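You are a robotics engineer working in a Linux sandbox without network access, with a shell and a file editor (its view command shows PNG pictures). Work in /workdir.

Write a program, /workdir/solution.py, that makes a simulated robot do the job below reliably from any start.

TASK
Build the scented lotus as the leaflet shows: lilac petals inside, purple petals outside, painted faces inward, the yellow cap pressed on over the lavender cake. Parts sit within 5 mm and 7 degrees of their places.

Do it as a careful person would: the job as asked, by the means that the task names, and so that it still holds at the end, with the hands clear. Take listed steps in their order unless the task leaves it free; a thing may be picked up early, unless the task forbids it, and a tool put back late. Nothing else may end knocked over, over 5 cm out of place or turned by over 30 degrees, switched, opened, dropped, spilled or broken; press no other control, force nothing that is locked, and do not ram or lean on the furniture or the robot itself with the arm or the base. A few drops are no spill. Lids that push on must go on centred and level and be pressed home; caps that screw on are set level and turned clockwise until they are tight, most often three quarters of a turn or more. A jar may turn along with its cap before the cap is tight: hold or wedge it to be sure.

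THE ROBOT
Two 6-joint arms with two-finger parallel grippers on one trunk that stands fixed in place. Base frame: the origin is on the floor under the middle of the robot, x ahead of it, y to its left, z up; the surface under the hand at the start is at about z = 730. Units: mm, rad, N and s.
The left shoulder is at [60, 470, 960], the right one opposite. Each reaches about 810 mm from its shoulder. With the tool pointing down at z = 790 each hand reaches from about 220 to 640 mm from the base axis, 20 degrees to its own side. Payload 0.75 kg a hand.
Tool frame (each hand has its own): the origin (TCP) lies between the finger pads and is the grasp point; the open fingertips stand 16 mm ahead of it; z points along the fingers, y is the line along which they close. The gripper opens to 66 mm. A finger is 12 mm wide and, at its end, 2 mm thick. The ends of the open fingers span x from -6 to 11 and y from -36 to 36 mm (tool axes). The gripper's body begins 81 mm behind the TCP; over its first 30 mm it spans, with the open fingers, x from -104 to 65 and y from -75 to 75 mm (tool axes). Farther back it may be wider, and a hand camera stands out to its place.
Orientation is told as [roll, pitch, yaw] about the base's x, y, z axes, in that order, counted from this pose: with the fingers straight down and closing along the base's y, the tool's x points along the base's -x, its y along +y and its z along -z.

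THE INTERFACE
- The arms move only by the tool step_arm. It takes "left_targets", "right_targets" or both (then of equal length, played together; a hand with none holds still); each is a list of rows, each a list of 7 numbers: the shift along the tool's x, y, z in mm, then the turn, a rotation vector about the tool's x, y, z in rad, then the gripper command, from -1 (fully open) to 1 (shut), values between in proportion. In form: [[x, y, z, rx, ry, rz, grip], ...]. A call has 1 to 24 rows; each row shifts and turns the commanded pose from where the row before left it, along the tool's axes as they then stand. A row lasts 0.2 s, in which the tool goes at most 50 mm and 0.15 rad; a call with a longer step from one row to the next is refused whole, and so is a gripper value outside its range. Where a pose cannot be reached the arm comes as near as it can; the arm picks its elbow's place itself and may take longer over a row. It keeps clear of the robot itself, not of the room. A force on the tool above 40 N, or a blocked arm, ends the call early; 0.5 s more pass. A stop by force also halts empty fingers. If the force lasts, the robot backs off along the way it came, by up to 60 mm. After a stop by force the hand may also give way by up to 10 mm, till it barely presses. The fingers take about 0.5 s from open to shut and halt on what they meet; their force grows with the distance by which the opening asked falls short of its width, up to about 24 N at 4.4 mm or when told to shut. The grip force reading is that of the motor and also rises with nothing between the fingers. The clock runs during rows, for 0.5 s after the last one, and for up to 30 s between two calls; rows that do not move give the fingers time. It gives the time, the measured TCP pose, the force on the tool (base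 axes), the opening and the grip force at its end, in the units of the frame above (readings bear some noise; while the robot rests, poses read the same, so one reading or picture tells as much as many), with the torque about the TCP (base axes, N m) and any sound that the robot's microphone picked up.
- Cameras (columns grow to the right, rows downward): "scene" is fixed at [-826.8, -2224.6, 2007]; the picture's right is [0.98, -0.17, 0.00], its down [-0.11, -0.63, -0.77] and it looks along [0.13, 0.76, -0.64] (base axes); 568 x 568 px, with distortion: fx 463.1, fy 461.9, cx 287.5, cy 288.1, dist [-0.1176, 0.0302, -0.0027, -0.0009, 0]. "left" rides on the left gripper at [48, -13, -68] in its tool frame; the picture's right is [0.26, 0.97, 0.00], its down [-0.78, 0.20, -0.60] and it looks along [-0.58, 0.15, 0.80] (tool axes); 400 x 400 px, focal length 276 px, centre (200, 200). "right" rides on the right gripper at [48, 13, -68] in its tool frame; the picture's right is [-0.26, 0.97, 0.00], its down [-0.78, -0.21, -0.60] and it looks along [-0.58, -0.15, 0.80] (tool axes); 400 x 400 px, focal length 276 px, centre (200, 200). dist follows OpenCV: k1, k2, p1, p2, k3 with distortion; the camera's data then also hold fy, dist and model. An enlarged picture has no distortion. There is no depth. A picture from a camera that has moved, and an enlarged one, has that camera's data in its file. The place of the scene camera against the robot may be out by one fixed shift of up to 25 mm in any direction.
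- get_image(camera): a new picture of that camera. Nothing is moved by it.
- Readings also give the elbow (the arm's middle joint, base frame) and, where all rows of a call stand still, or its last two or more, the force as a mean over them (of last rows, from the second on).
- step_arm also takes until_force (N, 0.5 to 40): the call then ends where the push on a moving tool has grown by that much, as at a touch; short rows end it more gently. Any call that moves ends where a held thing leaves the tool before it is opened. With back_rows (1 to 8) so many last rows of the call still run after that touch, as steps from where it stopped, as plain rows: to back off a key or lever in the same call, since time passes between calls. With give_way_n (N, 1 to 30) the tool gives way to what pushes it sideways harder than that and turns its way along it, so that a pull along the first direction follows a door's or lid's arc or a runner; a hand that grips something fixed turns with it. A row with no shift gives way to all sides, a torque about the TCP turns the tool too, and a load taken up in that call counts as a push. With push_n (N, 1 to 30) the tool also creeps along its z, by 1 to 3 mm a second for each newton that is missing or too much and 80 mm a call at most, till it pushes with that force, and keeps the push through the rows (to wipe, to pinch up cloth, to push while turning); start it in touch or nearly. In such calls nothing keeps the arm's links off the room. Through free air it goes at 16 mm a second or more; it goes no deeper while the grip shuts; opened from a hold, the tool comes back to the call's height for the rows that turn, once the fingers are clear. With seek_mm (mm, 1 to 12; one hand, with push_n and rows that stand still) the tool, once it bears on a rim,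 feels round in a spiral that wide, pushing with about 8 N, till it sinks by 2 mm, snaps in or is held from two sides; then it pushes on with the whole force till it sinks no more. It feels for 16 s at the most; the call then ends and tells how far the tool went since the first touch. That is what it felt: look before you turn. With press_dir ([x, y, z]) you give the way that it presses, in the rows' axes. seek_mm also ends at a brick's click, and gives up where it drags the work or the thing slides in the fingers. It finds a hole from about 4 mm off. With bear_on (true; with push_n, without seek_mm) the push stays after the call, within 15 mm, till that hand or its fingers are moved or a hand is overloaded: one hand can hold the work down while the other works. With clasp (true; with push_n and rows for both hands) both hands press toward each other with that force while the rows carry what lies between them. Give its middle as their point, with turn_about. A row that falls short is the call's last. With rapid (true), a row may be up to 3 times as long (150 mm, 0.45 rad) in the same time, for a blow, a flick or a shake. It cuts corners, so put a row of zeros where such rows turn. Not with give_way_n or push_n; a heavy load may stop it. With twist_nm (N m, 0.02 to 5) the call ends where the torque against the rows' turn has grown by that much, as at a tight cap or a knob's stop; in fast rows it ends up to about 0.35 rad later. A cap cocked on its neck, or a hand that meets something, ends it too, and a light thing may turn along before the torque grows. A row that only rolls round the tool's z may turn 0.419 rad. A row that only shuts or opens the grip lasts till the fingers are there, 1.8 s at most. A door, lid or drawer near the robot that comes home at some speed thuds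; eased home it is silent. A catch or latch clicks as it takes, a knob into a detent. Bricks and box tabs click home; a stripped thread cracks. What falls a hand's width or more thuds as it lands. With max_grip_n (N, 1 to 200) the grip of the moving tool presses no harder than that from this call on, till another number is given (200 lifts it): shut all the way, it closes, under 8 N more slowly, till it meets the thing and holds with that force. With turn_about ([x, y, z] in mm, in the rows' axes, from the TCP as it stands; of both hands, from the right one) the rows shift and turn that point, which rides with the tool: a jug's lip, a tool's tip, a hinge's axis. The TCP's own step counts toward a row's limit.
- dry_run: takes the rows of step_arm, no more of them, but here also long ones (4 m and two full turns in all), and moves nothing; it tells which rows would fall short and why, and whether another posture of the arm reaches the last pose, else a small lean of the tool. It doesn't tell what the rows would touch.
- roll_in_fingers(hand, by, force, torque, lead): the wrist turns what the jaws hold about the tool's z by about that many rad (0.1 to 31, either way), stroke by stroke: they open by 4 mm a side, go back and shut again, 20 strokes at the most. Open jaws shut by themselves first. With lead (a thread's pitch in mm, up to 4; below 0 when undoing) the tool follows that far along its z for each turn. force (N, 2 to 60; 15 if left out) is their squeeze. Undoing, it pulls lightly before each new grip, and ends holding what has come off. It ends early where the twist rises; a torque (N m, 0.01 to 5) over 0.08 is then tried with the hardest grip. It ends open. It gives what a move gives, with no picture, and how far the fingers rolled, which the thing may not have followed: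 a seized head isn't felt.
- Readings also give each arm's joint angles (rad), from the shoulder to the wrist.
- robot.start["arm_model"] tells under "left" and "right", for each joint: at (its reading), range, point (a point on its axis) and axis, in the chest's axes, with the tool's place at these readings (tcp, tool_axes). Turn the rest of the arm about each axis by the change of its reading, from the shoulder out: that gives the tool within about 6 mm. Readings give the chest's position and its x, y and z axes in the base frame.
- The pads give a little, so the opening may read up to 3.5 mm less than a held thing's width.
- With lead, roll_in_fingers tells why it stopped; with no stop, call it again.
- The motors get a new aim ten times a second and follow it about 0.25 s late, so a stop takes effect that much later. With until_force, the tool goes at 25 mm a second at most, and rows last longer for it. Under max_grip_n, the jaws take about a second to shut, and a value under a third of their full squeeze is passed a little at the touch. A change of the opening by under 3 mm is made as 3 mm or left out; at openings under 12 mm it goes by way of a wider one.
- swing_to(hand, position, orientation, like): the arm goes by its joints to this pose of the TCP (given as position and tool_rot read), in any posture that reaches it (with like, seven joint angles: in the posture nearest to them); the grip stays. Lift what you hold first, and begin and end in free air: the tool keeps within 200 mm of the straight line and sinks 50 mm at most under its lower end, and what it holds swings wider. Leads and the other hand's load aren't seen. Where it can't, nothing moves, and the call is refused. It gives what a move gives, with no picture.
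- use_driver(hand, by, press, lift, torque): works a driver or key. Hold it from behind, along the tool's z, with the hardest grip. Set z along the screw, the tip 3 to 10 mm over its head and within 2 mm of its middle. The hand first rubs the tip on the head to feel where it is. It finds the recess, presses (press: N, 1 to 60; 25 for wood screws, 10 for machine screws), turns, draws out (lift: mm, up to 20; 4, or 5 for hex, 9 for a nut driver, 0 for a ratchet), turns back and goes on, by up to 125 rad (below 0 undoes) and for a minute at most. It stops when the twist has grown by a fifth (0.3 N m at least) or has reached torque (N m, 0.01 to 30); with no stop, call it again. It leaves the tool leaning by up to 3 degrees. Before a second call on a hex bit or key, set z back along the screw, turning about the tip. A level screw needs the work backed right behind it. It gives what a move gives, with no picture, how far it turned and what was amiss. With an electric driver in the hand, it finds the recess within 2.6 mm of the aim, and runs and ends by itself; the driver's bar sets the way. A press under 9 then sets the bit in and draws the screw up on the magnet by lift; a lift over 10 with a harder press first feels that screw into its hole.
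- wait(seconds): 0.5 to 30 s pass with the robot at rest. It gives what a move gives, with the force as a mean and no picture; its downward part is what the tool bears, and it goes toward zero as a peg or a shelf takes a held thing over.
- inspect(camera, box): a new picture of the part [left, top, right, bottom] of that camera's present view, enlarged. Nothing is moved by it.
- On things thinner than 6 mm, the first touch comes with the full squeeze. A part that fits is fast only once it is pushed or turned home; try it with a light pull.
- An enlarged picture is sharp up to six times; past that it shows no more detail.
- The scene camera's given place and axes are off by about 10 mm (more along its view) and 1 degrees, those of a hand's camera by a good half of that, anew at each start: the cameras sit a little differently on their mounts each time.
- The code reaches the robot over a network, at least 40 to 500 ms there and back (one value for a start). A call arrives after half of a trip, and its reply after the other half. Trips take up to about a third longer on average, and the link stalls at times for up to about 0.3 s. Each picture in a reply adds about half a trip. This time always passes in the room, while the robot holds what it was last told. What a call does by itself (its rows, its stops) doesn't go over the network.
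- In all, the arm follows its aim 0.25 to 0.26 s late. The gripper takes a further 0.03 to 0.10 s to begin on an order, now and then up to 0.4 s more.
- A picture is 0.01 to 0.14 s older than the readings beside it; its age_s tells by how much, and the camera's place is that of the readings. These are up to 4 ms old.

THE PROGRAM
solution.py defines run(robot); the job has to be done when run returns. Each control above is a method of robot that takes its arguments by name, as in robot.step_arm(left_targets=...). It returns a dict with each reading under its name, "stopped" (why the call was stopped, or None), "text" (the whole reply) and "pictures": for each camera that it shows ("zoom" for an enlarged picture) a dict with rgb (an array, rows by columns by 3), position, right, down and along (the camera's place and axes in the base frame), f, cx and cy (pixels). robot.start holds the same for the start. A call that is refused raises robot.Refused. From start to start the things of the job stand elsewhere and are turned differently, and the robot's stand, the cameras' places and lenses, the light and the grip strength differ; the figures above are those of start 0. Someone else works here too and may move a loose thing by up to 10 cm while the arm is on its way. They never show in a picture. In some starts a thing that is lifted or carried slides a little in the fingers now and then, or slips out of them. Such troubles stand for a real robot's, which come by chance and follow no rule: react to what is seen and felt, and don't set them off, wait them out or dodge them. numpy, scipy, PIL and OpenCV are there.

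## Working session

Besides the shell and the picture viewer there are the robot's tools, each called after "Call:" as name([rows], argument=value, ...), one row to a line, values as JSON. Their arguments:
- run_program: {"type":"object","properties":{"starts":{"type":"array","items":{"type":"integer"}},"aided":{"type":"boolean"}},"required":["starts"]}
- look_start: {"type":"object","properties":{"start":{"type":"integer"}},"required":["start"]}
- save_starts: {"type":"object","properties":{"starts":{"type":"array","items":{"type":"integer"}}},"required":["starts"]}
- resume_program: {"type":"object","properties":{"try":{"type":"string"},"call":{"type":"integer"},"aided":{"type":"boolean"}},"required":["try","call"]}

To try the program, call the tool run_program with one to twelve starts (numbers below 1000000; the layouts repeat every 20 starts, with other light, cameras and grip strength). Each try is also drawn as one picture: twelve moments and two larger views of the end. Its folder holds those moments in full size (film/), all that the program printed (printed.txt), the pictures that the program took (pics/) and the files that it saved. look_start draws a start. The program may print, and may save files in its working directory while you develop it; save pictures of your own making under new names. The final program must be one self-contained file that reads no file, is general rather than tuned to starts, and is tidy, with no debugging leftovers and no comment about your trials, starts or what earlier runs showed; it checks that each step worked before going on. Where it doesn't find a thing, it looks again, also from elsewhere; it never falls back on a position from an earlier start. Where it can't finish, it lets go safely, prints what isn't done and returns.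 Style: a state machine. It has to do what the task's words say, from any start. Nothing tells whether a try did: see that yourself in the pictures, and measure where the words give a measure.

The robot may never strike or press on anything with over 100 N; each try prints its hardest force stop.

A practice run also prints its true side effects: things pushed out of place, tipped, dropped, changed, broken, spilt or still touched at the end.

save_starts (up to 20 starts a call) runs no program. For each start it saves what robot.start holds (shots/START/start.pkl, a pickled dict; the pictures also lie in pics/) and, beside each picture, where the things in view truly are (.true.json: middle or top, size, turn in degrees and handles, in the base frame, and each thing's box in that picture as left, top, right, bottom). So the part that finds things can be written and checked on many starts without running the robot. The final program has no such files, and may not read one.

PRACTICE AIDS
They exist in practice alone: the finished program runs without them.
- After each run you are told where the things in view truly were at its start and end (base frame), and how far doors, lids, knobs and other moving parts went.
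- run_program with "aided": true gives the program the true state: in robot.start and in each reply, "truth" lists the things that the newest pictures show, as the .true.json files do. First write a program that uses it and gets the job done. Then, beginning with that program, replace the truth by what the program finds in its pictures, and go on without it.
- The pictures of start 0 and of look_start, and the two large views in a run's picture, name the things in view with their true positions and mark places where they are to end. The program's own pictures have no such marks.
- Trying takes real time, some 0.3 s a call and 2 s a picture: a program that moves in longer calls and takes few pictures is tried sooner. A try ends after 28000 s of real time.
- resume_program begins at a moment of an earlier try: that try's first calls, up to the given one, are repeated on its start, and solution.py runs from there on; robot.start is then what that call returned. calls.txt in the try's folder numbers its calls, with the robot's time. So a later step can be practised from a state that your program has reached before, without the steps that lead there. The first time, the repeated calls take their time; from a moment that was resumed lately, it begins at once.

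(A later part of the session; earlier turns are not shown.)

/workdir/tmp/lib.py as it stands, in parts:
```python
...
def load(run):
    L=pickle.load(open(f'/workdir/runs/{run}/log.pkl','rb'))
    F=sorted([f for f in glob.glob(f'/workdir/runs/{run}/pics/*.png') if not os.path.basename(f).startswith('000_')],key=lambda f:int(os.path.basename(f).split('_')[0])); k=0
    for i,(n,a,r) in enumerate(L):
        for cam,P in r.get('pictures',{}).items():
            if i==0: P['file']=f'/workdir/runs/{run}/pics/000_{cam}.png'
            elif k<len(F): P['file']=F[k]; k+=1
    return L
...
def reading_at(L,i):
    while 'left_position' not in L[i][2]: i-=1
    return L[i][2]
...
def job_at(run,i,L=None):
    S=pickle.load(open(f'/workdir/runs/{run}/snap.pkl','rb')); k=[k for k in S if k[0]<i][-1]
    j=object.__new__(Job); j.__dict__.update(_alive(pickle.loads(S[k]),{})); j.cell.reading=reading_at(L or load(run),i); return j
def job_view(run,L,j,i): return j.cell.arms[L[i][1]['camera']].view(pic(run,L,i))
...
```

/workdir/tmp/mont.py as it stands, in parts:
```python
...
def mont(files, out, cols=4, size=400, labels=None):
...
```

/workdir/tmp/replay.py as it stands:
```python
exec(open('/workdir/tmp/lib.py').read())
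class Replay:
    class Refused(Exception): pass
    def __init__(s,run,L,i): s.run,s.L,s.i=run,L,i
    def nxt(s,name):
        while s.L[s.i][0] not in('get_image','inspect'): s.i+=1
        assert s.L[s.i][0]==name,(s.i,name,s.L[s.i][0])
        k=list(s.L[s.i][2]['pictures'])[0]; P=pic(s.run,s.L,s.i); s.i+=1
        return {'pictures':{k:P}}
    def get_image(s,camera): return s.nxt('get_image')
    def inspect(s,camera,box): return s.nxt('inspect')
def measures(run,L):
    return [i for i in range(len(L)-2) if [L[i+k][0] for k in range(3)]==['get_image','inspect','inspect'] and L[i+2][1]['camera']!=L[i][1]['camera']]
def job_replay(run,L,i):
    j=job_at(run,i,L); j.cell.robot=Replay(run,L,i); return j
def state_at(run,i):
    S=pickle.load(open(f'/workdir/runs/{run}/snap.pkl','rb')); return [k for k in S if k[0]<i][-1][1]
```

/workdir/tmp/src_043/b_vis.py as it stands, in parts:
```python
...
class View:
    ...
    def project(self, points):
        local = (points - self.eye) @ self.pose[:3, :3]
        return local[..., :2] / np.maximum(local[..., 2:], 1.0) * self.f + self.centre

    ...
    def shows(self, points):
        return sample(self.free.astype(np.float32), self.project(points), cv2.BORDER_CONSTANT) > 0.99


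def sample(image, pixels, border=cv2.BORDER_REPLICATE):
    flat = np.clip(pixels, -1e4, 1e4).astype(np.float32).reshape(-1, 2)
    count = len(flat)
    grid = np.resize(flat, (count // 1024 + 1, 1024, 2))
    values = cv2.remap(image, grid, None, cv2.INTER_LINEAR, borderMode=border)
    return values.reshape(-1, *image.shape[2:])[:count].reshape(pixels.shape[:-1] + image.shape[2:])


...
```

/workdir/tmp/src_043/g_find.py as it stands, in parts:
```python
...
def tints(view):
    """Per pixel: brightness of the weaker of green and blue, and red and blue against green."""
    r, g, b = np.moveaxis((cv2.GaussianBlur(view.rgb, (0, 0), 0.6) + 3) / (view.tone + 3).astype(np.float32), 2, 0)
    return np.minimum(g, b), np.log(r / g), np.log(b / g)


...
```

Call:
run_program(starts=[120,121,122,123,124,125,126,127,128,129,130,131], aided=true)

```text
start 120: the program ran to its end; ended at 154 s after 75 calls; force stops 0; side effects: none; picture: runs/045_start120/film.png
truly, at the start (base frame, mm): scent cup middle [455.0, 189.0, 752.0], turned 164.0 degrees; lavender cake middle [514.0, 219.0, 754.0], turned 73.0 degrees; lilac petal middle [308.0, 255.0, 810.0], turned -90.0 degrees; lilac petal middle [368.0, 292.0, 810.0], turned -90.0 degrees; lilac petal middle [428.0, 329.0, 810.0], turned -90.0 degrees; lilac petal middle [488.0, 366.0, 810.0], turned -90.0 degrees; lilac petal middle [548.0, 403.0, 810.0], turned -90.0 degrees; purple petal middle [301.0, -195.0, 825.0], turned -90.0 degrees; purple petal middle [361.0, -232.0, 825.0], turned -90.0 degrees; purple petal middle [421.0, -269.0, 825.0], turned -90.0 degrees; purple petal middle [481.0, -306.0, 825.0], turned -90.0 degrees; purple petal middle [541.0, -343.0, 825.0], turned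 -90.0 degrees; flower heart cap middle [329.0, -321.0, 754.0], turned -47.0 degrees; lotus base middle [465.0, 30.0, 764.0], turned -90.0 degrees; grey craft board middle [430.0, 30.0, 744.0], turned -90.0 degrees; scented lotus leaflet middle [731.0, 67.0, 863.0], turned -87.0 degrees
truly, at the end (base frame, mm): scent cup middle [455.0, 189.0, 752.0], turned 164.0 degrees; lavender cake middle [514.0, 219.0, 754.0], turned 73.0 degrees; lilac petal middle [473.0, 146.0, 741.0], turned 82.0 degrees; lilac petal middle [368.0, 292.0, 810.0], turned -90.0 degrees; lilac petal middle [428.0, 329.0, 810.0], turned -90.0 degrees; lilac petal middle [488.0, 366.0, 810.0], turned -90.0 degrees; lilac petal middle [548.0, 403.0, 810.0], turned -90.0 degrees; purple petal middle [300.0, -195.0, 825.0], turned -90.0 degrees; purple petal middle [360.0, -232.0, 825.0], turned -90.0 degrees; purple petal middle [420.0, -269.0, 825.0], turned -90.0 degrees; purple petal middle [480.0, -306.0, 825.0], turned -90.0 degrees; purple petal middle [540.0, -343.0, 825.0], turned -90.0 degrees; flower heart cap middle [329.0, -321.0, 754.0], turned -47.0 degrees
DROP lilac petal 0.79 [401. 103. 852.]
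Setback: dropped on purpose None
last: 72 == stop lilac petal t=145 built 0

start 121: the program ran to its end; ended at 264 s after 130 calls; force stops 0; side effects: none; picture: runs/045_start121/film.png
truly, at the start (base frame, mm): scent cup middle [314.0, 340.0, 752.0], turned -128.0 degrees; lavender cake middle [349.0, 220.0, 754.0], turned -21.0 degrees; lilac petal middle [308.0, 255.0, 810.0], turned -90.0 degrees; lilac petal middle [368.0, 292.0, 810.0], turned -90.0 degrees; lilac petal middle [428.0, 329.0, 810.0], turned -90.0 degrees; lilac petal middle [488.0, 366.0, 810.0], turned -90.0 degrees; lilac petal middle [548.0, 403.0, 810.0], turned -90.0 degrees; purple petal middle [301.0, -195.0, 825.0], turned -90.0 degrees; purple petal middle [361.0, -232.0, 825.0], turned -90.0 degrees; purple petal middle [421.0, -269.0, 825.0], turned -90.0 degrees; purple petal middle [481.0, -306.0, 825.0], turned -90.0 degrees; purple petal middle [541.0, -343.0, 825.0], turned -90.0 degrees; flower heart cap middle [465.0, -132.0, 754.0], turned -61.0 degrees; lotus base middle [465.0, 30.0, 764.0], turned -90.0 degrees; grey craft board middle [430.0, 30.0, 744.0], turned -90.0 degrees; scented lotus leaflet middle [742.0, 122.0, 863.0], turned -89.0 degrees
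truly, at the end (base frame, mm): scent cup middle [314.0, 340.0, 752.0], turned -128.0 degrees; lavender cake middle [349.0, 220.0, 754.0], turned -21.0 degrees; lilac petal middle [309.0, 255.0, 810.0], turned -90.0 degrees; lilac petal middle [369.0, 292.0, 810.0], turned -90.0 degrees; lilac petal middle [429.0, 329.0, 810.0], turned -90.0 degrees; purple petal middle [338.0, -137.0, 754.0], turned 154.0 degrees; purple petal middle [358.0, -232.0, 825.0], turned -90.0 degrees; purple petal middle [418.0, -269.0, 825.0], turned -90.0 degrees; purple petal middle [478.0, -306.0, 825.0], turned -90.0 degrees; purple petal middle [537.0, -343.0, 825.0], turned -90.0 degrees; flower heart cap middle [465.0, -132.0, 754.0], turned -61.0 degrees
DROP purple petal 0.82 [354. -64. 930.]
Setback: dropped on purpose None
last: 127 == stop purple petal t=254 built 0

start 122: the program ran to its end; ended at 308 s after 131 calls; force stops 0; side effects: none; picture: runs/045_start122/film.png
truly, at the start (base frame, mm): scent cup middle [506.0, 282.0, 752.0], turned 91.0 degrees; lavender cake middle [584.0, 333.0, 754.0], turned -136.0 degrees; lilac petal middle [358.0, 305.0, 810.0], turned -90.0 degrees; lilac petal middle [418.0, 342.0, 810.0], turned -90.0 degrees; lilac petal middle [478.0, 379.0, 810.0], turned -90.0 degrees; lilac petal middle [538.0, 416.0, 810.0], turned -90.0 degrees; lilac petal middle [598.0, 453.0, 810.0], turned -90.0 degrees; purple petal middle [351.0, -145.0, 825.0], turned -90.0 degrees; purple petal middle [411.0, -182.0, 825.0], turned -90.0 degrees; purple petal middle [471.0, -219.0, 825.0], turned -90.0 degrees; purple petal middle [531.0, -256.0, 825.0], turned -90.0 degrees; purple petal middle [591.0, -293.0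, 825.0], turned -90.0 degrees; flower heart cap middle [472.0, -75.0, 754.0], turned 153.0 degrees; grey craft board middle [480.0, 80.0, 744.0], turned -90.0 degrees; lotus base middle [515.0, 80.0, 764.0], turned -90.0 degrees
truly, at the end (base frame, mm): scent cup middle [506.0, 282.0, 752.0], turned 91.0 degrees; lavender cake middle [584.0, 333.0, 754.0], turned -136.0 degrees; lilac petal middle [359.0, 305.0, 810.0], turned -90.0 degrees; lilac petal middle [420.0, 342.0, 810.0], turned -90.0 degrees; lilac petal middle [479.0, 379.0, 810.0], turned -90.0 degrees; lilac petal middle [539.0, 416.0, 810.0], turned -90.0 degrees; lilac petal middle [600.0, 453.0, 810.0], turned -90.0 degrees; purple petal middle [441.0, -132.0, 741.0], turned 52.0 degrees; purple petal middle [408.0, -182.0, 825.0], turned -90.0 degrees; purple petal middle [468.0, -219.0, 825.0], turned -90.0 degrees; purple petal middle [528.0, -256.0, 825.0], turned -90.0 degrees; purple petal middle [588.0, -293.0, 825.0], turned -90.0 degrees; flower heart cap middle [472.0, -75.0, 754.0], turned 153.0 degrees
DROP purple petal 0.49 [372. -80. 863.]
Setback: dropped on purpose None
last: 128 == stop purple petal t=294 built 0

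start 123: the program ran to its end; ended at 290 s after 132 calls; force stops 0; side effects: none; picture: runs/045_start123/film.png
truly, at the start (base frame, mm): scent cup middle [288.0, 85.0, 752.0], turned 139.0 degrees; lavender cake middle [363.0, 182.0, 754.0], turned 166.0 degrees; lilac petal middle [308.0, 255.0, 810.0], turned -90.0 degrees; lilac petal middle [368.0, 292.0, 810.0], turned -90.0 degrees; lilac petal middle [428.0, 329.0, 810.0], turned -90.0 degrees; lilac petal middle [488.0, 366.0, 810.0], turned -90.0 degrees; lilac petal middle [548.0, 403.0, 810.0], turned -90.0 degrees; purple petal middle [301.0, -195.0, 825.0], turned -90.0 degrees; purple petal middle [361.0, -232.0, 825.0], turned -90.0 degrees; purple petal middle [421.0, -269.0, 825.0], turned -90.0 degrees; purple petal middle [481.0, -306.0, 825.0], turned -90.0 degrees; purple petal middle [541.0, -343.0, 825.0], turned -90.0 degrees; flower heart cap middle [575.0, -206.0, 754.0], turned -27.0 degrees; lotus base middle [465.0, 30.0, 764.0], turned -90.0 degrees; grey craft board middle [430.0, 30.0, 744.0], turned -90.0 degrees
truly, at the end (base frame, mm): scent cup middle [288.0, 85.0, 752.0], turned 139.0 degrees; lavender cake middle [363.0, 182.0, 754.0], turned 166.0 degrees; lilac petal middle [309.0, 255.0, 810.0], turned -90.0 degrees; lilac petal middle [370.0, 292.0, 810.0], turned -90.0 degrees; purple petal middle [330.0, -216.0, 753.0], turned -19.0 degrees; purple petal middle [358.0, -232.0, 825.0], turned -90.0 degrees; purple petal middle [418.0, -269.0, 825.0], turned -90.0 degrees; purple petal middle [478.0, -306.0, 825.0], turned -90.0 degrees; purple petal middle [538.0, -343.0, 825.0], turned -90.0 degrees; flower heart cap middle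 [575.0, -206.0, 754.0], turned -27.0 degrees
DROP purple petal 0.56 [ 324. -110.  861.]
Setback: dropped on purpose None
last: 129 == stop purple petal t=278 built 0

start 124: the program ran to its end; ended at 182 s after 74 calls; force stops 0; side effects: none; picture: runs/045_start124/film.png
truly, at the start (base frame, mm): scent cup middle [394.0, 392.0, 752.0], turned -175.0 degrees; lavender cake middle [509.0, 197.0, 754.0], turned 170.0 degrees; lilac petal middle [308.0, 255.0, 810.0], turned -90.0 degrees; lilac petal middle [368.0, 292.0, 810.0], turned -90.0 degrees; lilac petal middle [428.0, 329.0, 810.0], turned -90.0 degrees; lilac petal middle [488.0, 366.0, 810.0], turned -90.0 degrees; lilac petal middle [548.0, 403.0, 810.0], turned -90.0 degrees; purple petal middle [301.0, -195.0, 825.0], turned -90.0 degrees; purple petal middle [361.0, -232.0, 825.0], turned -90.0 degrees; purple petal middle [421.0, -269.0, 825.0], turned -90.0 degrees; purple petal middle [481.0, -306.0, 825.0], turned -90.0 degrees; purple petal middle [541.0, -343.0, 825.0], turned -90.0 degrees; flower heart cap middle [460.0, -181.0, 754.0], turned -175.0 degrees; grey craft board middle [430.0, 30.0, 744.0], turned -90.0 degrees; lotus base middle [465.0, 30.0, 764.0], turned -90.0 degrees
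truly, at the end (base frame, mm): lavender cake middle [509.0, 197.0, 754.0], turned 170.0 degrees; lilac petal middle [368.0, 292.0, 810.0], turned -90.0 degrees; lilac petal middle [428.0, 329.0, 810.0], turned -90.0 degrees; lilac petal middle [488.0, 366.0, 810.0], turned -90.0 degrees; purple petal middle [300.0, -195.0, 825.0], turned -90.0 degrees; purple petal middle [360.0, -232.0, 825.0], turned -90.0 degrees; purple petal middle [420.0, -269.0, 825.0], turned -90.0 degrees; purple petal middle [480.0, -306.0, 825.0], turned -90.0 degrees; purple petal middle [540.0, -343.0, 825.0], turned -90.0 degrees; flower heart cap middle [460.0, -181.0, 754.0], turned -175.0 degrees
DROP lilac petal 0.3 [339. 191. 803.]
Setback: dropped on purpose None
last: 71 == stop lilac petal t=172 built 0

start 125: the program ran to its end; ended at 254 s after 130 calls; force stops 0; side effects: none; picture: runs/045_start125/film.png
truly, at the start (base frame, mm): scent cup middle [596.0, 365.0, 752.0], turned 36.0 degrees; lavender cake middle [446.0, 266.0, 754.0], turned 36.0 degrees; lilac petal middle [308.0, 305.0, 810.0], turned -90.0 degrees; lilac petal middle [368.0, 342.0, 810.0], turned -90.0 degrees; lilac petal middle [428.0, 379.0, 810.0], turned -90.0 degrees; lilac petal middle [487.0, 416.0, 810.0], turned -90.0 degrees; lilac petal middle [548.0, 453.0, 810.0], turned -90.0 degrees; purple petal middle [301.0, -145.0, 825.0], turned -90.0 degrees; purple petal middle [361.0, -182.0, 825.0], turned -90.0 degrees; purple petal middle [421.0, -219.0, 825.0], turned -90.0 degrees; purple petal middle [481.0, -256.0, 825.0], turned -90.0 degrees; purple petal middle [541.0, -293.0, 825.0], turned -90.0 degrees; flower heart cap middle [382.0, -109.0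, 754.0], turned 110.0 degrees; lotus base middle [465.0, 80.0, 764.0], turned -90.0 degrees; grey craft board middle [430.0, 80.0, 744.0], turned -90.0 degrees
truly, at the end (base frame, mm): scent cup middle [596.0, 365.0, 752.0], turned 36.0 degrees; lavender cake middle [446.0, 266.0, 754.0], turned 36.0 degrees; lilac petal middle [309.0, 305.0, 810.0], turned -90.0 degrees; lilac petal middle [369.0, 342.0, 810.0], turned -90.0 degrees; lilac petal middle [429.0, 379.0, 810.0], turned -90.0 degrees; lilac petal middle [489.0, 416.0, 810.0], turned -90.0 degrees; purple petal middle [433.0, -101.0, 741.0], turned 14.0 degrees; purple petal middle [358.0, -182.0, 825.0], turned -90.0 degrees; purple petal middle [418.0, -219.0, 825.0], turned -90.0 degrees; purple petal middle [478.0, -256.0, 825.0], turned -90.0 degrees; purple petal middle [538.0, -293.0, 825.0], turned -90.0 degrees; flower heart cap middle [382.0, -109.0, 754.0], turned 110.0 degrees
DROP purple petal 0.73 [352. -46. 794.]
Setback: dropped on purpose None
last: 127 == stop purple petal t=244 built 0

start 126: the program ran to its end; ended at 197 s after 96 calls; force stops 0; side effects: none; picture: runs/045_start126/film.png
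truly, at the start (base frame, mm): scent cup middle [518.0, 260.0, 752.0], turned -35.0 degrees; lavender cake middle [654.0, 215.0, 754.0], turned -48.0 degrees; lilac petal middle [408.0, 255.0, 810.0], turned -90.0 degrees; lilac petal middle [468.0, 292.0, 810.0], turned -90.0 degrees; lilac petal middle [528.0, 329.0, 810.0], turned -90.0 degrees; lilac petal middle [588.0, 366.0, 810.0], turned -90.0 degrees; lilac petal middle [648.0, 403.0, 810.0], turned -90.0 degrees; purple petal middle [401.0, -195.0, 825.0], turned -90.0 degrees; purple petal middle [461.0, -232.0, 825.0], turned -90.0 degrees; purple petal middle [521.0, -269.0, 825.0], turned -90.0 degrees; purple petal middle [581.0, -306.0, 825.0], turned -90.0 degrees; purple petal middle [641.0, -343.0, 825.0], turned -90.0 degrees; flower heart cap middle [562.0, 186.0, 754.0], turned -30.0 degrees; grey craft board middle [530.0, 30.0, 744.0], turned -90.0 degrees; lotus base middle [565.0, 30.0, 764.0], turned -90.0 degrees
truly, at the end (base frame, mm): scent cup middle [510.0, 282.0, 752.0], turned -36.0 degrees; lilac petal middle [517.0, 99.0, 833.0], turned 123.0 degrees; lilac petal middle [470.0, 292.0, 810.0], turned -90.0 degrees; lilac petal middle [529.0, 329.0, 810.0], turned -90.0 degrees; lilac petal middle [589.0, 366.0, 810.0], turned -90.0 degrees; lilac petal middle [650.0, 403.0, 810.0], turned -90.0 degrees; purple petal middle [398.0, -195.0, 825.0], turned -90.0 degrees; purple petal middle [458.0, -232.0, 825.0], turned -90.0 degrees; purple petal middle [518.0, -269.0, 825.0], turned -90.0 degrees; purple petal middle [578.0, -306.0, 825.0], turned -90.0 degrees; purple petal middle [638.0, -343.0, 825.0], turned -90.0 degrees; flower heart cap middle [521.0, 239.0, 754.0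], turned -84.0 degrees
DROP lilac petal 0.15 [419. 220. 787.]
Setback: dropped on purpose None
Setback: the left arm was stopped: stopped in row 5 (left hand): the held thing left the tool; the commanded pose is no None
last: 93 == stop lilac petal t=189 built 0

start 127: the program ran to its end; ended at 756 s after 341 calls; force stops 1, the hardest at 40 N; side effects: lotus inner0 is still touched; picture: runs/045_start127/film.png
truly, at the start (base frame, mm): scent cup middle [329.0, 434.0, 752.0], turned 54.0 degrees; lavender cake middle [593.0, 223.0, 754.0], turned 37.0 degrees; lilac petal middle [308.0, 305.0, 810.0], turned -90.0 degrees; lilac petal middle [368.0, 342.0, 810.0], turned -90.0 degrees; lilac petal middle [428.0, 379.0, 810.0], turned -90.0 degrees; lilac petal middle [487.0, 416.0, 810.0], turned -90.0 degrees; lilac petal middle [548.0, 453.0, 810.0], turned -90.0 degrees; purple petal middle [301.0, -145.0, 825.0], turned -90.0 degrees; purple petal middle [361.0, -182.0, 825.0], turned -90.0 degrees; purple petal middle [421.0, -219.0, 825.0], turned -90.0 degrees; purple petal middle [481.0, -256.0, 825.0], turned -90.0 degrees; purple petal middle [541.0, -293.0, 825.0], turned -90.0 degrees; flower heart cap middle [550.0, -208.0, 754.0], turned -3.0 degrees; lotus base middle [465.0, 80.0, 764.0], turned -90.0 degrees; grey craft board middle [430.0, 80.0, 744.0], turned -90.0 degrees; scented lotus leaflet middle [745.0, 56.0, 863.0], turned -89.0 degrees
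truly, at the end (base frame, mm): scent cup middle [330.0, 434.0, 752.0], turned 54.0 degrees; lavender cake middle [594.0, 223.0, 754.0], turned 37.0 degrees; lilac petal middle [258.0, 331.0, 1128.0], turned -180.0 degrees; lilac petal middle [372.0, 342.0, 810.0], turned -90.0 degrees; lilac petal middle [432.0, 379.0, 810.0], turned -90.0 degrees; lilac petal middle [492.0, 416.0, 810.0], turned -90.0 degrees; lilac petal middle [552.0, 453.0, 810.0], turned -90.0 degrees; purple petal middle [299.0, -145.0, 825.0], turned -90.0 degrees; purple petal middle [359.0, -182.0, 825.0], turned -90.0 degrees; purple petal middle [419.0, -219.0, 825.0], turned -90.0 degrees; purple petal middle [479.0, -256.0, 825.0], turned -90.0 degrees; purple petal middle [539.0, -293.0, 825.0], turned -90.0 degrees; flower heart cap middle [551.0, -208.0, 754.0], turned -3.0 degrees
DROP lilac petal 0.14 [320. 274. 787.]
Setback: dropped on purpose None
Setback: the left arm was stopped: stopped in row 14 (left hand): the force on the tool passed its limit at 40 N (the r None
Setback: the lilac petal does not show in the hand None
Setback: the lilac petal does not show in the hand None
Setback: the lilac petal does not show in the hand None
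Setback: the lilac petal does not show in the hand None
Setback: the lilac petal does not show in the hand None
Setback: the lilac petal does not show in the hand None
Setback: the lilac petal does not show in the hand None
Setback: the lilac petal does not show in the hand None
Setback: the lilac petal does not show in the hand None
Setback: the lilac petal does not show in the hand None
Setback: the lilac petal does not show in the hand None
Setback: the lilac petal does not show in the hand None
Setback: the lilac petal does not show in the hand None
Setback: the lilac petal does not show in the hand None
Setback: the lilac petal does not show in the hand None
Setback: the lilac petal does not show in the hand None
Setback: the lilac petal does not show in the hand None
last: 338 == stop lilac petal t=746 built 0

start 128: the program ran to its end; ended at 279 s after 129 calls; force stops 0; side effects: none; picture: runs/045_start128/film.png
truly, at the start (base frame, mm): scent cup middle [361.0, 367.0, 752.0], turned -36.0 degrees; lavender cake middle [593.0, 341.0, 754.0], turned -20.0 degrees; lilac petal middle [308.0, 255.0, 810.0], turned -90.0 degrees; lilac petal middle [368.0, 292.0, 810.0], turned -90.0 degrees; lilac petal middle [428.0, 329.0, 810.0], turned -90.0 degrees; lilac petal middle [488.0, 366.0, 810.0], turned -90.0 degrees; lilac petal middle [548.0, 403.0, 810.0], turned -90.0 degrees; purple petal middle [301.0, -195.0, 825.0], turned -90.0 degrees; purple petal middle [361.0, -232.0, 825.0], turned -90.0 degrees; purple petal middle [421.0, -269.0, 825.0], turned -90.0 degrees; purple petal middle [481.0, -306.0, 825.0], turned -90.0 degrees; purple petal middle [541.0, -343.0, 825.0], turned -90.0 degrees; flower heart cap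 middle [295.0, 4.0, 754.0], turned -91.0 degrees; lotus base middle [465.0, 30.0, 764.0], turned -90.0 degrees; grey craft board middle [430.0, 30.0, 744.0], turned -90.0 degrees; scented lotus leaflet middle [758.0, 83.0, 863.0], turned -88.0 degrees
truly, at the end (base frame, mm): lilac petal middle [309.0, 255.0, 810.0], turned -90.0 degrees; lilac petal middle [369.0, 292.0, 810.0], turned -90.0 degrees; lilac petal middle [429.0, 329.0, 810.0], turned -90.0 degrees; lilac petal middle [489.0, 366.0, 810.0], turned -90.0 degrees; lilac petal middle [549.0, 403.0, 810.0], turned -90.0 degrees; purple petal middle [389.0, -164.0, 741.0], turned -106.0 degrees; purple petal middle [358.0, -232.0, 825.0], turned -90.0 degrees; purple petal middle [418.0, -269.0, 825.0], turned -90.0 degrees; purple petal middle [478.0, -306.0, 825.0], turned -90.0 degrees; purple petal middle [538.0, -343.0, 825.0], turned -90.0 degrees; flower heart cap middle [289.0, 7.0, 754.0], turned -80.0 degrees
DROP purple petal 0.24 [ 280. -157.  811.]
Setback: dropped on purpose None
last: 126 == stop purple petal t=268 built 0

start 129: the program ran to its end; ended at 182 s after 75 calls; force stops 0; side effects: none; picture: runs/045_start129/film.png
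truly, at the start (base frame, mm): scent cup middle [399.0, 386.0, 752.0], turned 84.0 degrees; lilac petal middle [358.0, 255.0, 810.0], turned -90.0 degrees; lilac petal middle [418.0, 292.0, 810.0], turned -90.0 degrees; lilac petal middle [478.0, 329.0, 810.0], turned -90.0 degrees; lilac petal middle [538.0, 366.0, 810.0], turned -90.0 degrees; lilac petal middle [598.0, 403.0, 810.0], turned -90.0 degrees; purple petal middle [351.0, -195.0, 825.0], turned -90.0 degrees; purple petal middle [411.0, -232.0, 825.0], turned -90.0 degrees; purple petal middle [471.0, -269.0, 825.0], turned -90.0 degrees; purple petal middle [531.0, -306.0, 825.0], turned -90.0 degrees; purple petal middle [591.0, -343.0, 825.0], turned -90.0 degrees; flower heart cap middle [450.0, -136.0, 754.0], turned 36.0 degrees; grey craft board middle [480.0, 30.0, 744.0], turned -90.0 degrees; lotus base middle [515.0, 30.0, 764.0], turned -90.0 degrees
truly, at the end (base frame, mm): scent cup middle [399.0, 386.0, 752.0], turned 84.0 degrees; lilac petal middle [434.0, 231.0, 741.0], turned 172.0 degrees; lilac petal middle [418.0, 292.0, 810.0], turned -90.0 degrees; lilac petal middle [478.0, 329.0, 810.0], turned -90.0 degrees; lilac petal middle [538.0, 366.0, 810.0], turned -90.0 degrees; lilac petal middle [598.0, 403.0, 810.0], turned -90.0 degrees; purple petal middle [350.0, -195.0, 825.0], turned -90.0 degrees; purple petal middle [410.0, -232.0, 825.0], turned -90.0 degrees; purple petal middle [470.0, -269.0, 825.0], turned -90.0 degrees; purple petal middle [530.0, -306.0, 825.0], turned -90.0 degrees; purple petal middle [590.0, -343.0, 825.0], turned -90.0 degrees; flower heart cap middle [450.0, -136.0, 754.0], turned 36.0 degrees
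DROP lilac petal 0.48 [411. 161. 820.]
Setback: dropped on purpose None
last: 72 == stop lilac petal t=173 built 0

start 130: the program ran to its end; ended at 283 s after 127 calls; force stops 0; side effects: none; picture: runs/045_start130/film.png
truly, at the start (base frame, mm): scent cup middle [351.0, 226.0, 752.0], turned -20.0 degrees; lavender cake middle [317.0, 29.0, 754.0], turned -36.0 degrees; lilac petal middle [308.0, 255.0, 810.0], turned -90.0 degrees; lilac petal middle [368.0, 292.0, 810.0], turned -90.0 degrees; lilac petal middle [428.0, 329.0, 810.0], turned -90.0 degrees; lilac petal middle [488.0, 366.0, 810.0], turned -90.0 degrees; lilac petal middle [548.0, 403.0, 810.0], turned -90.0 degrees; purple petal middle [301.0, -195.0, 825.0], turned -90.0 degrees; purple petal middle [361.0, -232.0, 825.0], turned -90.0 degrees; purple petal middle [421.0, -269.0, 825.0], turned -90.0 degrees; purple petal middle [481.0, -306.0, 825.0], turned -90.0 degrees; purple petal middle [541.0, -343.0, 825.0], turned -90.0 degrees; flower heart cap middle [563.0, -154.0, 754.0], turned -44.0 degrees; lotus base middle [465.0, 30.0, 764.0], turned -90.0 degrees; grey craft board middle [430.0, 30.0, 744.0], turned -90.0 degrees
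truly, at the end (base frame, mm): scent cup middle [351.0, 226.0, 752.0], turned -20.0 degrees; lilac petal middle [309.0, 255.0, 810.0], turned -90.0 degrees; lilac petal middle [370.0, 292.0, 810.0], turned -90.0 degrees; lilac petal middle [429.0, 329.0, 810.0], turned -90.0 degrees; lilac petal middle [489.0, 366.0, 810.0], turned -90.0 degrees; lilac petal middle [550.0, 403.0, 810.0], turned -90.0 degrees; purple petal middle [398.0, -202.0, 766.0], turned -9.0 degrees; purple petal middle [358.0, -232.0, 825.0], turned -90.0 degrees; purple petal middle [418.0, -269.0, 825.0], turned -90.0 degrees; purple petal middle [478.0, -306.0, 825.0], turned -90.0 degrees; purple petal middle [538.0, -343.0, 825.0], turned -90.0 degrees; flower heart cap middle [563.0, -154.0, 754.0], turned -44.0 degrees
DROP purple petal 0.27 [ 303. -152.  816.]
Setback: dropped on purpose None
last: 124 == stop purple petal t=271 built 0

start 131: the program ran to its end; ended at 334 s after 167 calls; force stops 0; side effects: none; picture: runs/045_start131/film.png
truly, at the start (base frame, mm): scent cup middle [347.0, 142.0, 752.0], turned -92.0 degrees; lavender cake middle [419.0, 289.0, 754.0], turned -6.0 degrees; lilac petal middle [358.0, 305.0, 810.0], turned -90.0 degrees; lilac petal middle [418.0, 342.0, 810.0], turned -90.0 degrees; lilac petal middle [478.0, 379.0, 810.0], turned -90.0 degrees; lilac petal middle [538.0, 416.0, 810.0], turned -90.0 degrees; lilac petal middle [598.0, 453.0, 810.0], turned -90.0 degrees; purple petal middle [351.0, -145.0, 825.0], turned -90.0 degrees; purple petal middle [411.0, -182.0, 825.0], turned -90.0 degrees; purple petal middle [471.0, -219.0, 825.0], turned -90.0 degrees; purple petal middle [531.0, -256.0, 825.0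], turned -90.0 degrees; purple petal middle [591.0, -293.0, 825.0], turned -90.0 degrees; teal painting shirt middle [572.0, -679.0, 762.0], its own corners (two of the hem, then the upper outer ends) [[651.0, -675.0, 731.0], [579.0, -683.0, 731.0], [523.0, -581.0, 731.0], [627.0, -756.0, 731.0]], the middle of its top edge [488.0, -657.0, 735.0], 20% lying open; grey craft board middle [480.0, 80.0, 744.0], turned -90.0 degrees; lotus base middle [515.0, 80.0, 764.0], turned -90.0 degrees
truly, at the end (base frame, mm): scent cup middle [347.0, 142.0, 752.0], turned -92.0 degrees; lavender cake middle [419.0, 289.0, 754.0], turned -6.0 degrees; lilac petal middle [360.0, 305.0, 810.0], turned -90.0 degrees; lilac petal middle [421.0, 342.0, 810.0], turned -90.0 degrees; lilac petal middle [480.0, 379.0, 810.0], turned -90.0 degrees; lilac petal middle [540.0, 416.0, 810.0], turned -90.0 degrees; lilac petal middle [601.0, 453.0, 810.0], turned -90.0 degrees; purple petal middle [476.0, -11.0, 821.0], turned 161.0 degrees; purple petal middle [408.0, -182.0, 825.0], turned -90.0 degrees; purple petal middle [468.0, -219.0, 825.0], turned -90.0 degrees; purple petal middle [528.0, -256.0, 825.0], turned -90.0 degrees; purple petal middle [588.0, -293.0, 825.0], turned -90.0 degrees; flower heart cap middle [582.0, -189.0, 754.0], turned 171.0 degrees
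DROP purple petal 0.11 [ 348. -126.  794.]
Setback: dropped on purpose None
Setback: the purple petal does not sit home None
last: 164 == stop purple petal t=326 built 0
```

```bash
cd /workdir && cat > tmp/f1.py <<'E'
exec(open('/workdir/tmp/replay.py').read())
F=[];N=[]
for s in (120,121,122,123,124,125,128,129,130):
    run=f'045_start{s}'; L=load(run); S=pickle.load(open(f'/workdir/runs/{run}/snap.pkl','rb'))
    a=[k[0] for k in S if k[1]=='look_near'][0]
    for i in range(a,len(L)):
        if L[i][0]=='get_image' and L[i][1]['camera']!='scene': F.append(list(L[i][2]['pictures'].values())[0]['file']); N.append(f'{s}:{i}')
mont(F,'tmp/m.png',6,320,N)
E
python3 tmp/f1.py; for s in 126 127 131; do echo "--- $s"; grep -A32 DROP runs/045_start$s/trace.txt | cut -c1-170; done
```

```text
--- 126
56 DROP lilac petal 0.15 [418.5 220.2 787.2]
59 SETBACK dropped on purpose
59 == recover lilac petal t=112
61 == choose lilac petal t=115
61 == carry lilac petal t=115
63 == post_lookout lilac petal t=124
66 lookout True [ 0.4 -0.7  0.5] -0.86
66 == align lilac petal t=133
68 base 0.70 1109 [ 0.6 -0.7 -1.   0.  -0.1  0. ]
69 base 0.72 940 [-0.4  0.7 -1.5 -0.   0.2  0.1]
69 held 0.35 135 [ -8.6  -0.   -7.1   0.  -12.8   0. ]
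69 held again 0.47 120 [-11.3  -0.  -23.5   0.  -10.8   0. ]
69 held final 0.39 251 [ 0.2  0.1 -3.8 -0.5 -1.4  0.4]
69 offset [-4.6  9.1 76.5] [10.6 -6.   3.2]
70 == align lilac petal t=141
72 base 0.64 1057 [-0.4 -0.6 -1.9  0.   0.  -0. ]
73 base 0.70 940 [ 1.7  1.3 -0.7 -0.   0.1  0.1]
73 held 0.45 112 [-5.3 -0.  -1.5  0.  -7.8  0. ]
73 held again 0.50 101 [ -4.7  -0.   -6.7   0.  -13.1   0. ]
73 held final 0.36 159 [ 0.7 -0.1 -1.5  0.5  0.8  0.5]
73 offset [-12.1  15.4  81.3] [11.7 -5.1  4. ]
74 == align lilac petal t=148
76 base 0.57 633 [ 1.2 -0.4 -0.6 -0.  -0.  -0.1]
77 base 0.69 940 [ 1.   1.2 -0.7  0.   0.2  0. ]
77 held 0.45 105 [-5.2 -0.  -2.  -0.  -4.   0. ]
77 held again 0.46 113 [-5.2 -0.  -3.5 -0.  -8.   0. ]
77 held final 0.37 158 [ 0.3  0.1 -0.6  0.2  0.6  0.5]
77 offset [-13.7  18.7  80.4] [ 7.8 -1.9  3.4]
77 == put_away lilac petal t=148
77 == carry lilac petal t=148
82 SETBACK the left arm was stopped: stopped in row 5 (left hand): the held thing left the tool; the commanded pose is now the measured one
82 == recover lilac petal t=170
84 == choose lilac petal t=172
--- 127
58 DROP lilac petal 0.14 [320.2 274.1 786.9]
61 SETBACK dropped on purpose
61 == recover lilac petal t=114
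63 == choose lilac petal t=116
63 == carry lilac petal t=116
65 == post_lookout lilac petal t=125
68 lookout True [ 0.5 -0.7  0.5] -0.91
68 == align lilac petal t=135
70 base 0.68 1191 [-0.4 -1.  -1.2 -0.1  0.3 -0.2]
71 base 0.72 933 [1.2 0.7 0.4 0.  0.4 0.3]
71 held 0.29 142 [-5.8 -0.  -3.5  0.  -5.3  0. ]
71 held again 0.44 105 [  7.7  -0.  -18.5  -0.   -4.   -0. ]
71 held final 0.37 346 [-0.2 -0.7 -1.5  0.8  0.8 -0.2]
71 offset [-3.2 -6.9 65.9] [ 2.8 -1.6  0.4]
72 == align lilac petal t=142
74 base 0.63 1031 [ 0.1 -0.9 -1.1 -0.   0.4  0. ]
75 base 0.72 938 [1.  1.8 1.  0.1 0.4 0.4]
75 held 0.40 101 [-0.2  0.  -3.  -0.   0.4  0. ]
75 held again 0.50 101 [-19.7  -0.  -17.4   0.  -14.3   0. ]
75 held final 0.29 262 [ 0.4 -0.  -0.2 -0.4  0.9  0.7]
75 offset [-11.5  16.9  83. ] [12.5 -5.1  4. ]
77 SETBACK the left arm was stopped: stopped in row 14 (left hand): the force on the tool passed its limit at 40 N (the readings are from after the stop); the commanded p
77 == recover lilac petal t=150
79 == choose lilac petal t=153
79 == carry lilac petal t=153
83 == post_lookout lilac petal t=167
87 lookout True [ 0.5 -0.7  0.5] -0.92
87 == align lilac petal t=180
89 base 0.67 1044 [ 2.2 -0.5 -0.4 -0.   0.1 -0. ]
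90 base 0.70 886 [0.2 1.2 0.5 0.1 0.4 0.4]
90 held 0.54 73 [-3.3 -0.  -7.2 -0.  -1.7  0. ]
90 held again 0.58 68 [ -3.3  -0.  -10.   -0.   -5.8   0. ]
90 held final 0.43 92 [ 0.7  0.1 -2.7 -0.1  1.3  0.3]
--- 131
111 DROP purple petal 0.11 [ 348.1 -126.1  794.1]
114 SETBACK dropped on purpose
114 == recover purple petal t=228
116 == choose purple petal t=230
116 == carry purple petal t=230
118 == post_lookout purple petal t=241
120 lookout True [-0.1  0.7  0.7] -0.92
120 == align purple petal t=247
122 base 0.72 919 [-1.   0.1 -0.2  0.   0.   0.1]
123 base 0.70 378 [ 0.6  0.4  0.1  0.   0.1 -0.1]
123 held 0.31 178 [-1.2  0.  11.4 -0.  -2.6  0. ]
123 held again 0.72 125 [ 2.   0.  31.  -0.  -2.4  0. ]
123 held final 0.69 375 [ 2.6  7.9  1.4 -3.3  1.   1. ]
123 offset [ 8.8 -0.6  1.5] [ 3.  -2.4 -0.1]
124 == align purple petal t=254
126 base 0.75 694 [-0.3 -0.2 -0.6 -0.   0.2  0. ]
127 base 0.71 360 [ 1.   0.4  0.5  0.1 -0.1 -0. ]
127 held 0.71 187 [ 2.6 -0.1  2.6  0.   1.1 -0. ]
127 held final 0.51 449 [ 0.4  1.1  0.2 -1.2 -0.  -2.6]
127 offset [ 1.5  1.  33.7] [ 1.4  2.4 -1.5]
127 == enter purple petal t=254
128 lower 24.50 0.00 [ 1.   1.1 22.5] [ 3.1 -3.1  3.1] 3.10 None
130 mouth [ 2.  -2.7 25. ]
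131 lower 12.00 0.00 [ 1.5  0.8 10. ] [ 6.  -4.4  4.8] 3.10 None
131 == press purple petal t=262
132 lower -2 0 [-1.9  0.2 -2.7] [ 3.7 -3.9  3.7] 3.10 None
133 lower -2 4 [ 1.1  0.1 -5.1] [ 2.4 -2.4  3.4] 3.10 None
134 lower -2 8 [ 2.8 -4.4 -5.4] [-6.9  6.8 -5.7] 3.10 None
136 base 0.77 689 [ 0.1 -0.2 -0.7  0.   0.2  0. ]
137 base 0.66 323 [ 0.1  0.   0.5  0.1 -0.  -0.2]
137 held 0.72 108 [ 2.1 -0.  -0.2  0.   1.  -0. ]
137 held final 0.54 229 [ 0.5 -0.9  0.4  0.1  0.1 -2. ]
137 pressed [ 1.7 -2.  -6.1] [ 0.1 -0.8 57. ]
```

View /workdir/tmp/m.png

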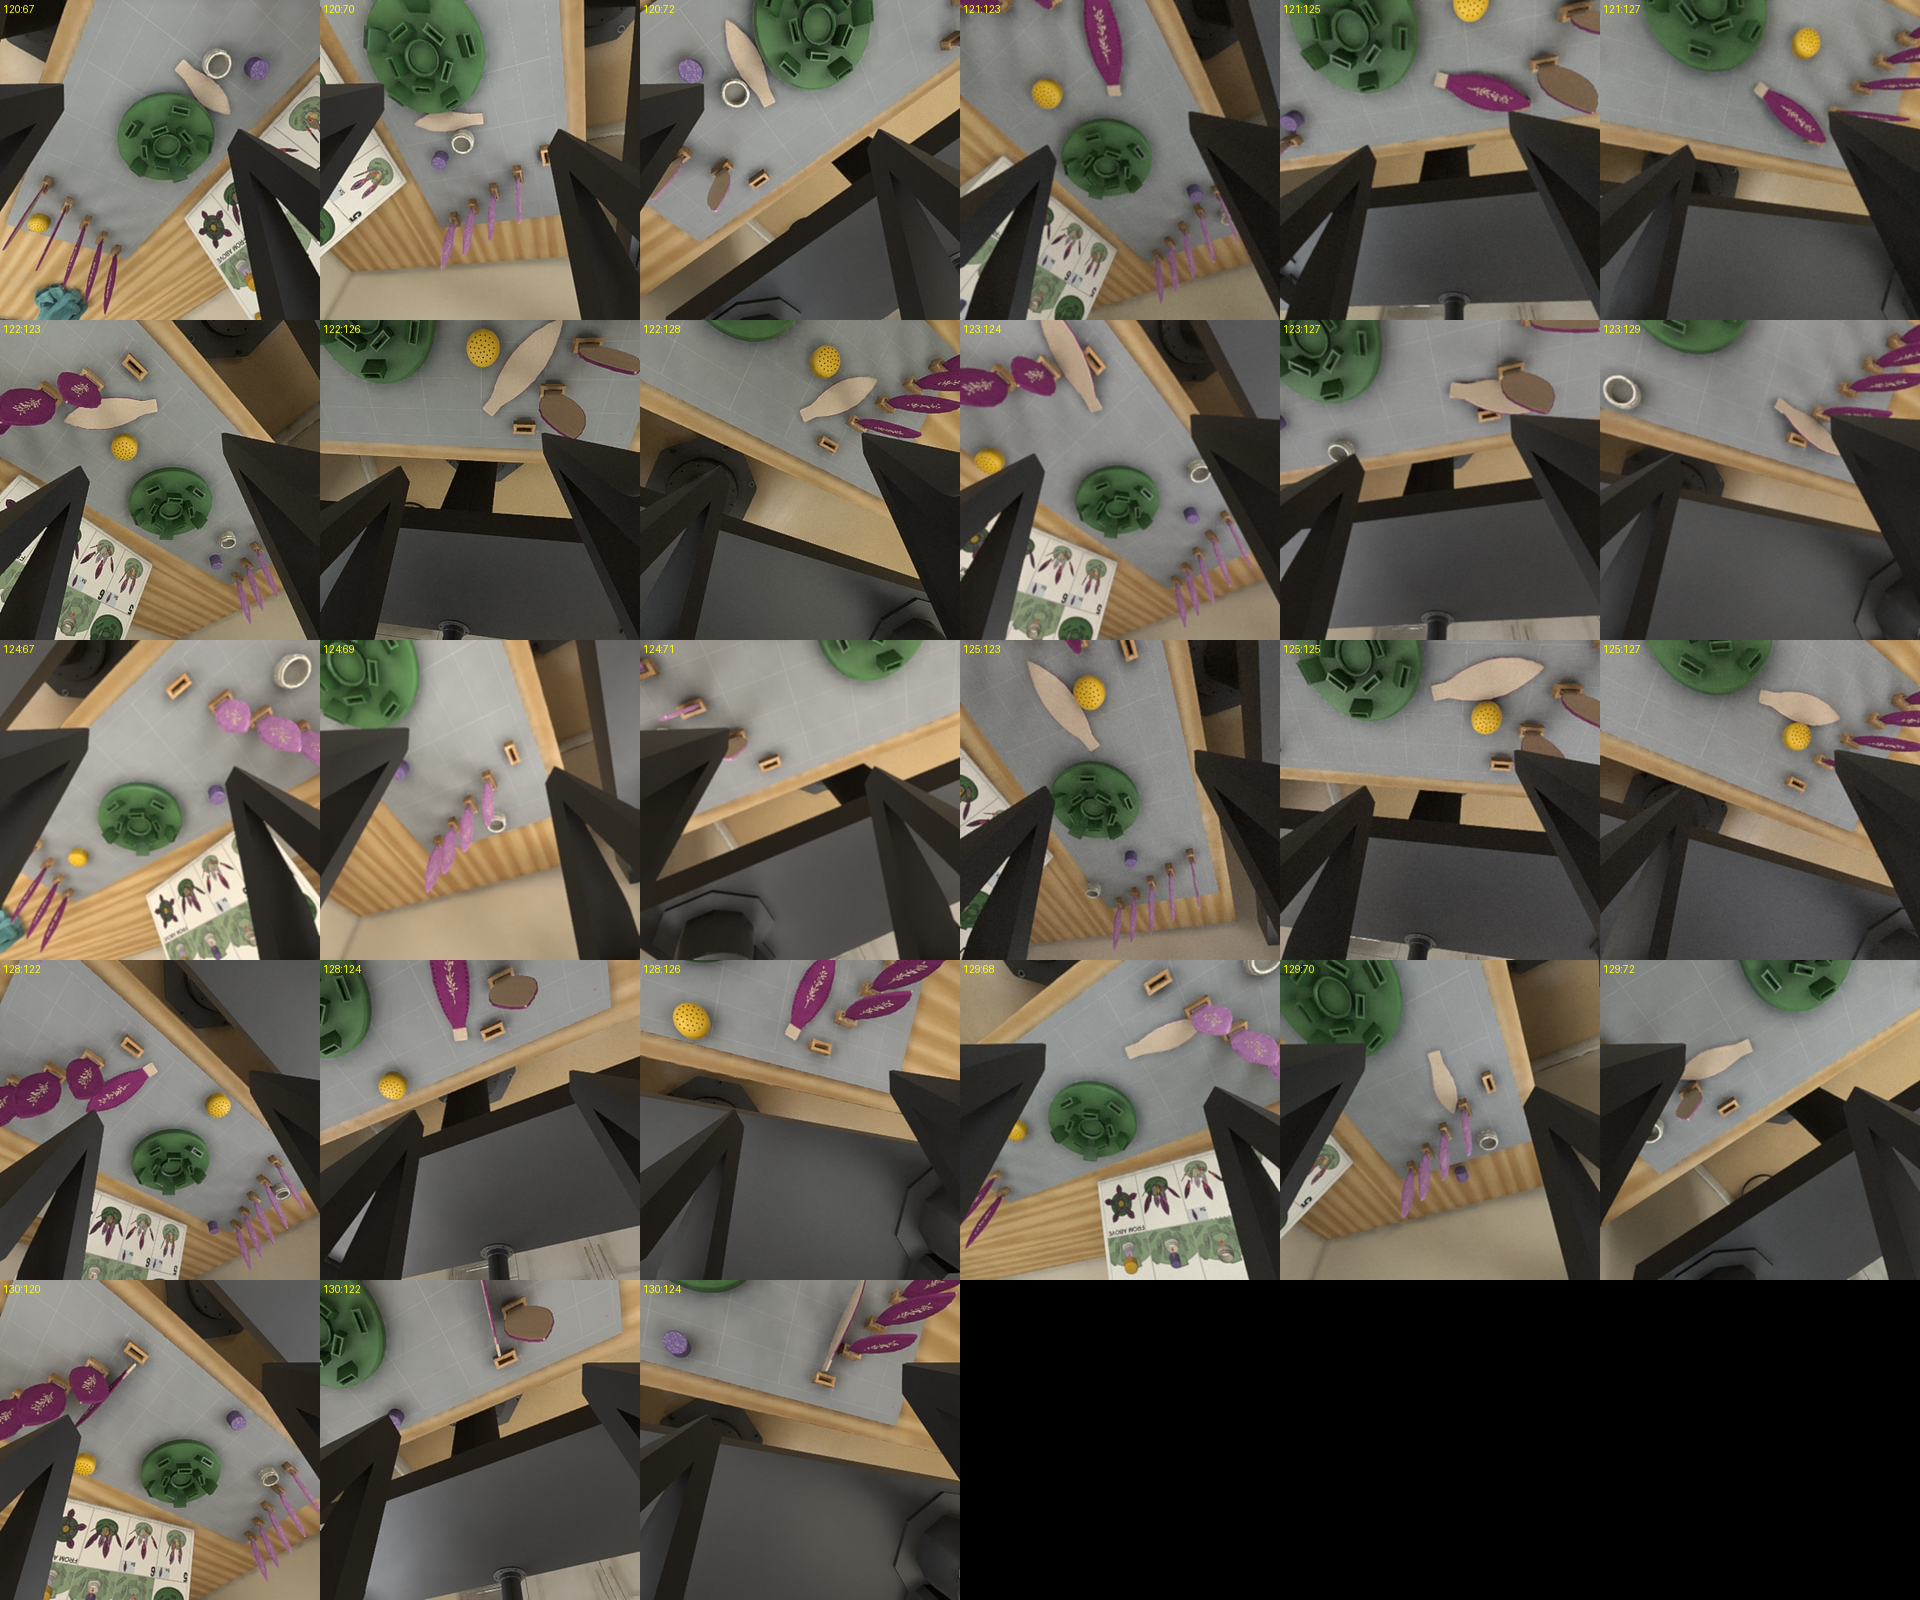

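```bash
cd /workdir && cat > tmp/f2.py <<'E'
exec(open('/workdir/tmp/replay.py').read())
def near_views(run):
    L=load(run); S=pickle.load(open(f'/workdir/runs/{run}/snap.pkl','rb'))
    a=[k[0] for k in S if k[1]=='look_near'][0]; j=job_at(run,a+1,L); vs=[]; T=[]
    for i in range(a,len(L)):
        if L[i][0]=='get_image' and L[i][1]['camera']!='scene':
            j.cell.reading=reading_at(L,i); vs.append(job_view(run,L,j,i)); T+=[t for t in L[i][2].get('truth',[]) if 'petal' in t['name'] and t['centre'][2]<790]
    return j,vs,T
if __name__=='__main__' and len(sys.argv)==1:
  for s in (120,122,123,125,129):
    j,vs,T=near_views(f'045_start{s}')
    if s==120: print(T[0])
    for v in vs:
        w,r,b=tints(v); px=v.project(np.array(T[0]['centre'])[None]+np.array([[0,0,0],[8,0,0],[0,8,0.]])); print(s,[np.median(sample(m,px)).round(2) for m in (w,r,b)])
  P=[(500,-300,730),(650,-300,730),(560,600,730),(230,100,730)]
  for v in vs:
    w,r,b=tints(v)
    for p in P:
        p=np.array([p],float)
        if v.shows(p)[0]: print('table',[sample(m,v.project(p))[0].round(2) for m in (w,r,b)])
E
python3 tmp/f2.py; cat > tmp/hf.py <<'E'
import glob,re,numpy as np
A=[]
for f in glob.glob('/workdir/runs/0[34][36]_*/trace.txt'):
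    part='';st='';best=0
    for l in open(f):
        m=re.match(r'(\d+) == (\w+) (.*) t=',l)
        if m: st,part=m.group(2),m.group(3)
        m=re.match(r'\d+ held (again )?(\d\.\d+)',l)
        if m: best=float(m.group(2))
        m=re.match(r'\d+ held final (\d\.\d+)',l)
        if m: A.append((part.split()[-1],st,best,float(m.group(1))))
for k in sorted({a[:2] for a in A}):
    v=np.array([a[2:] for a in A if a[:2]==k]); print(k,len(v),np.percentile(v[:,0],[0,1,5,50]).round(2),np.percentile(v[:,1],[0,1,5,50]).round(2))
E
python3 tmp/hf.py
```

```text
{'name': 'lilac petal', 'centre': [473.0, 146.0, 741.0], 'size': [43.0, 4.0, 134.0], 'yaw': 82.0, 'tilt': 90, 'foot_top_z': [739.0, 743.0]}
120 [np.float32(0.87), np.float32(0.12), np.float32(-0.14)]
120 [np.float32(0.92), np.float32(0.11), np.float32(-0.14)]
120 [np.float32(0.95), np.float32(0.12), np.float32(-0.14)]
122 [np.float32(1.06), np.float32(0.11), np.float32(-0.14)]
122 [np.float32(0.95), np.float32(0.12), np.float32(-0.14)]
122 [np.float32(0.97), np.float32(0.12), np.float32(-0.15)]
123 [np.float32(1.0), np.float32(0.11), np.float32(-0.15)]
123 [np.float32(0.93), np.float32(0.11), np.float32(-0.14)]
123 [np.float32(0.9), np.float32(0.13), np.float32(-0.16)]
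125 [np.float32(1.06), np.float32(0.11), np.float32(-0.15)]
125 [np.float32(1.17), np.float32(0.1), np.float32(-0.14)]
125 [np.float32(1.11), np.float32(0.11), np.float32(-0.15)]
129 [np.float32(1.13), np.float32(0.12), np.float32(-0.13)]
129 [np.float32(1.1), np.float32(0.13), np.float32(-0.12)]
129 [np.float32(1.07), np.float32(0.13), np.float32(-0.13)]
table [np.float32(0.84), np.float32(0.11), np.float32(-0.12)]
table [np.float32(0.45), np.float32(0.28), np.float32(-0.47)]
table [np.float32(0.11), np.float32(0.11), np.float32(-0.28)]
('cake', 'align') 25 [0.71 0.71 0.71 0.76] [0.68 0.68 0.69 0.73]
('cap', 'align') 27 [0.73 0.74 0.75 0.79] [0.69 0.7  0.71 0.76]
('cup', 'align') 28 [0.78 0.78 0.78 0.81] [0.69 0.69 0.69 0.74]
('cup', 'press') 25 [0.78 0.78 0.78 0.8 ] [0.68 0.68 0.69 0.74]
('petal', 'align') 290 [0.54 0.57 0.6  0.77] [0.58 0.61 0.63 0.7 ]
('petal', 'press') 244 [0.59 0.6  0.62 0.8 ] [0.54 0.56 0.6  0.68]
```

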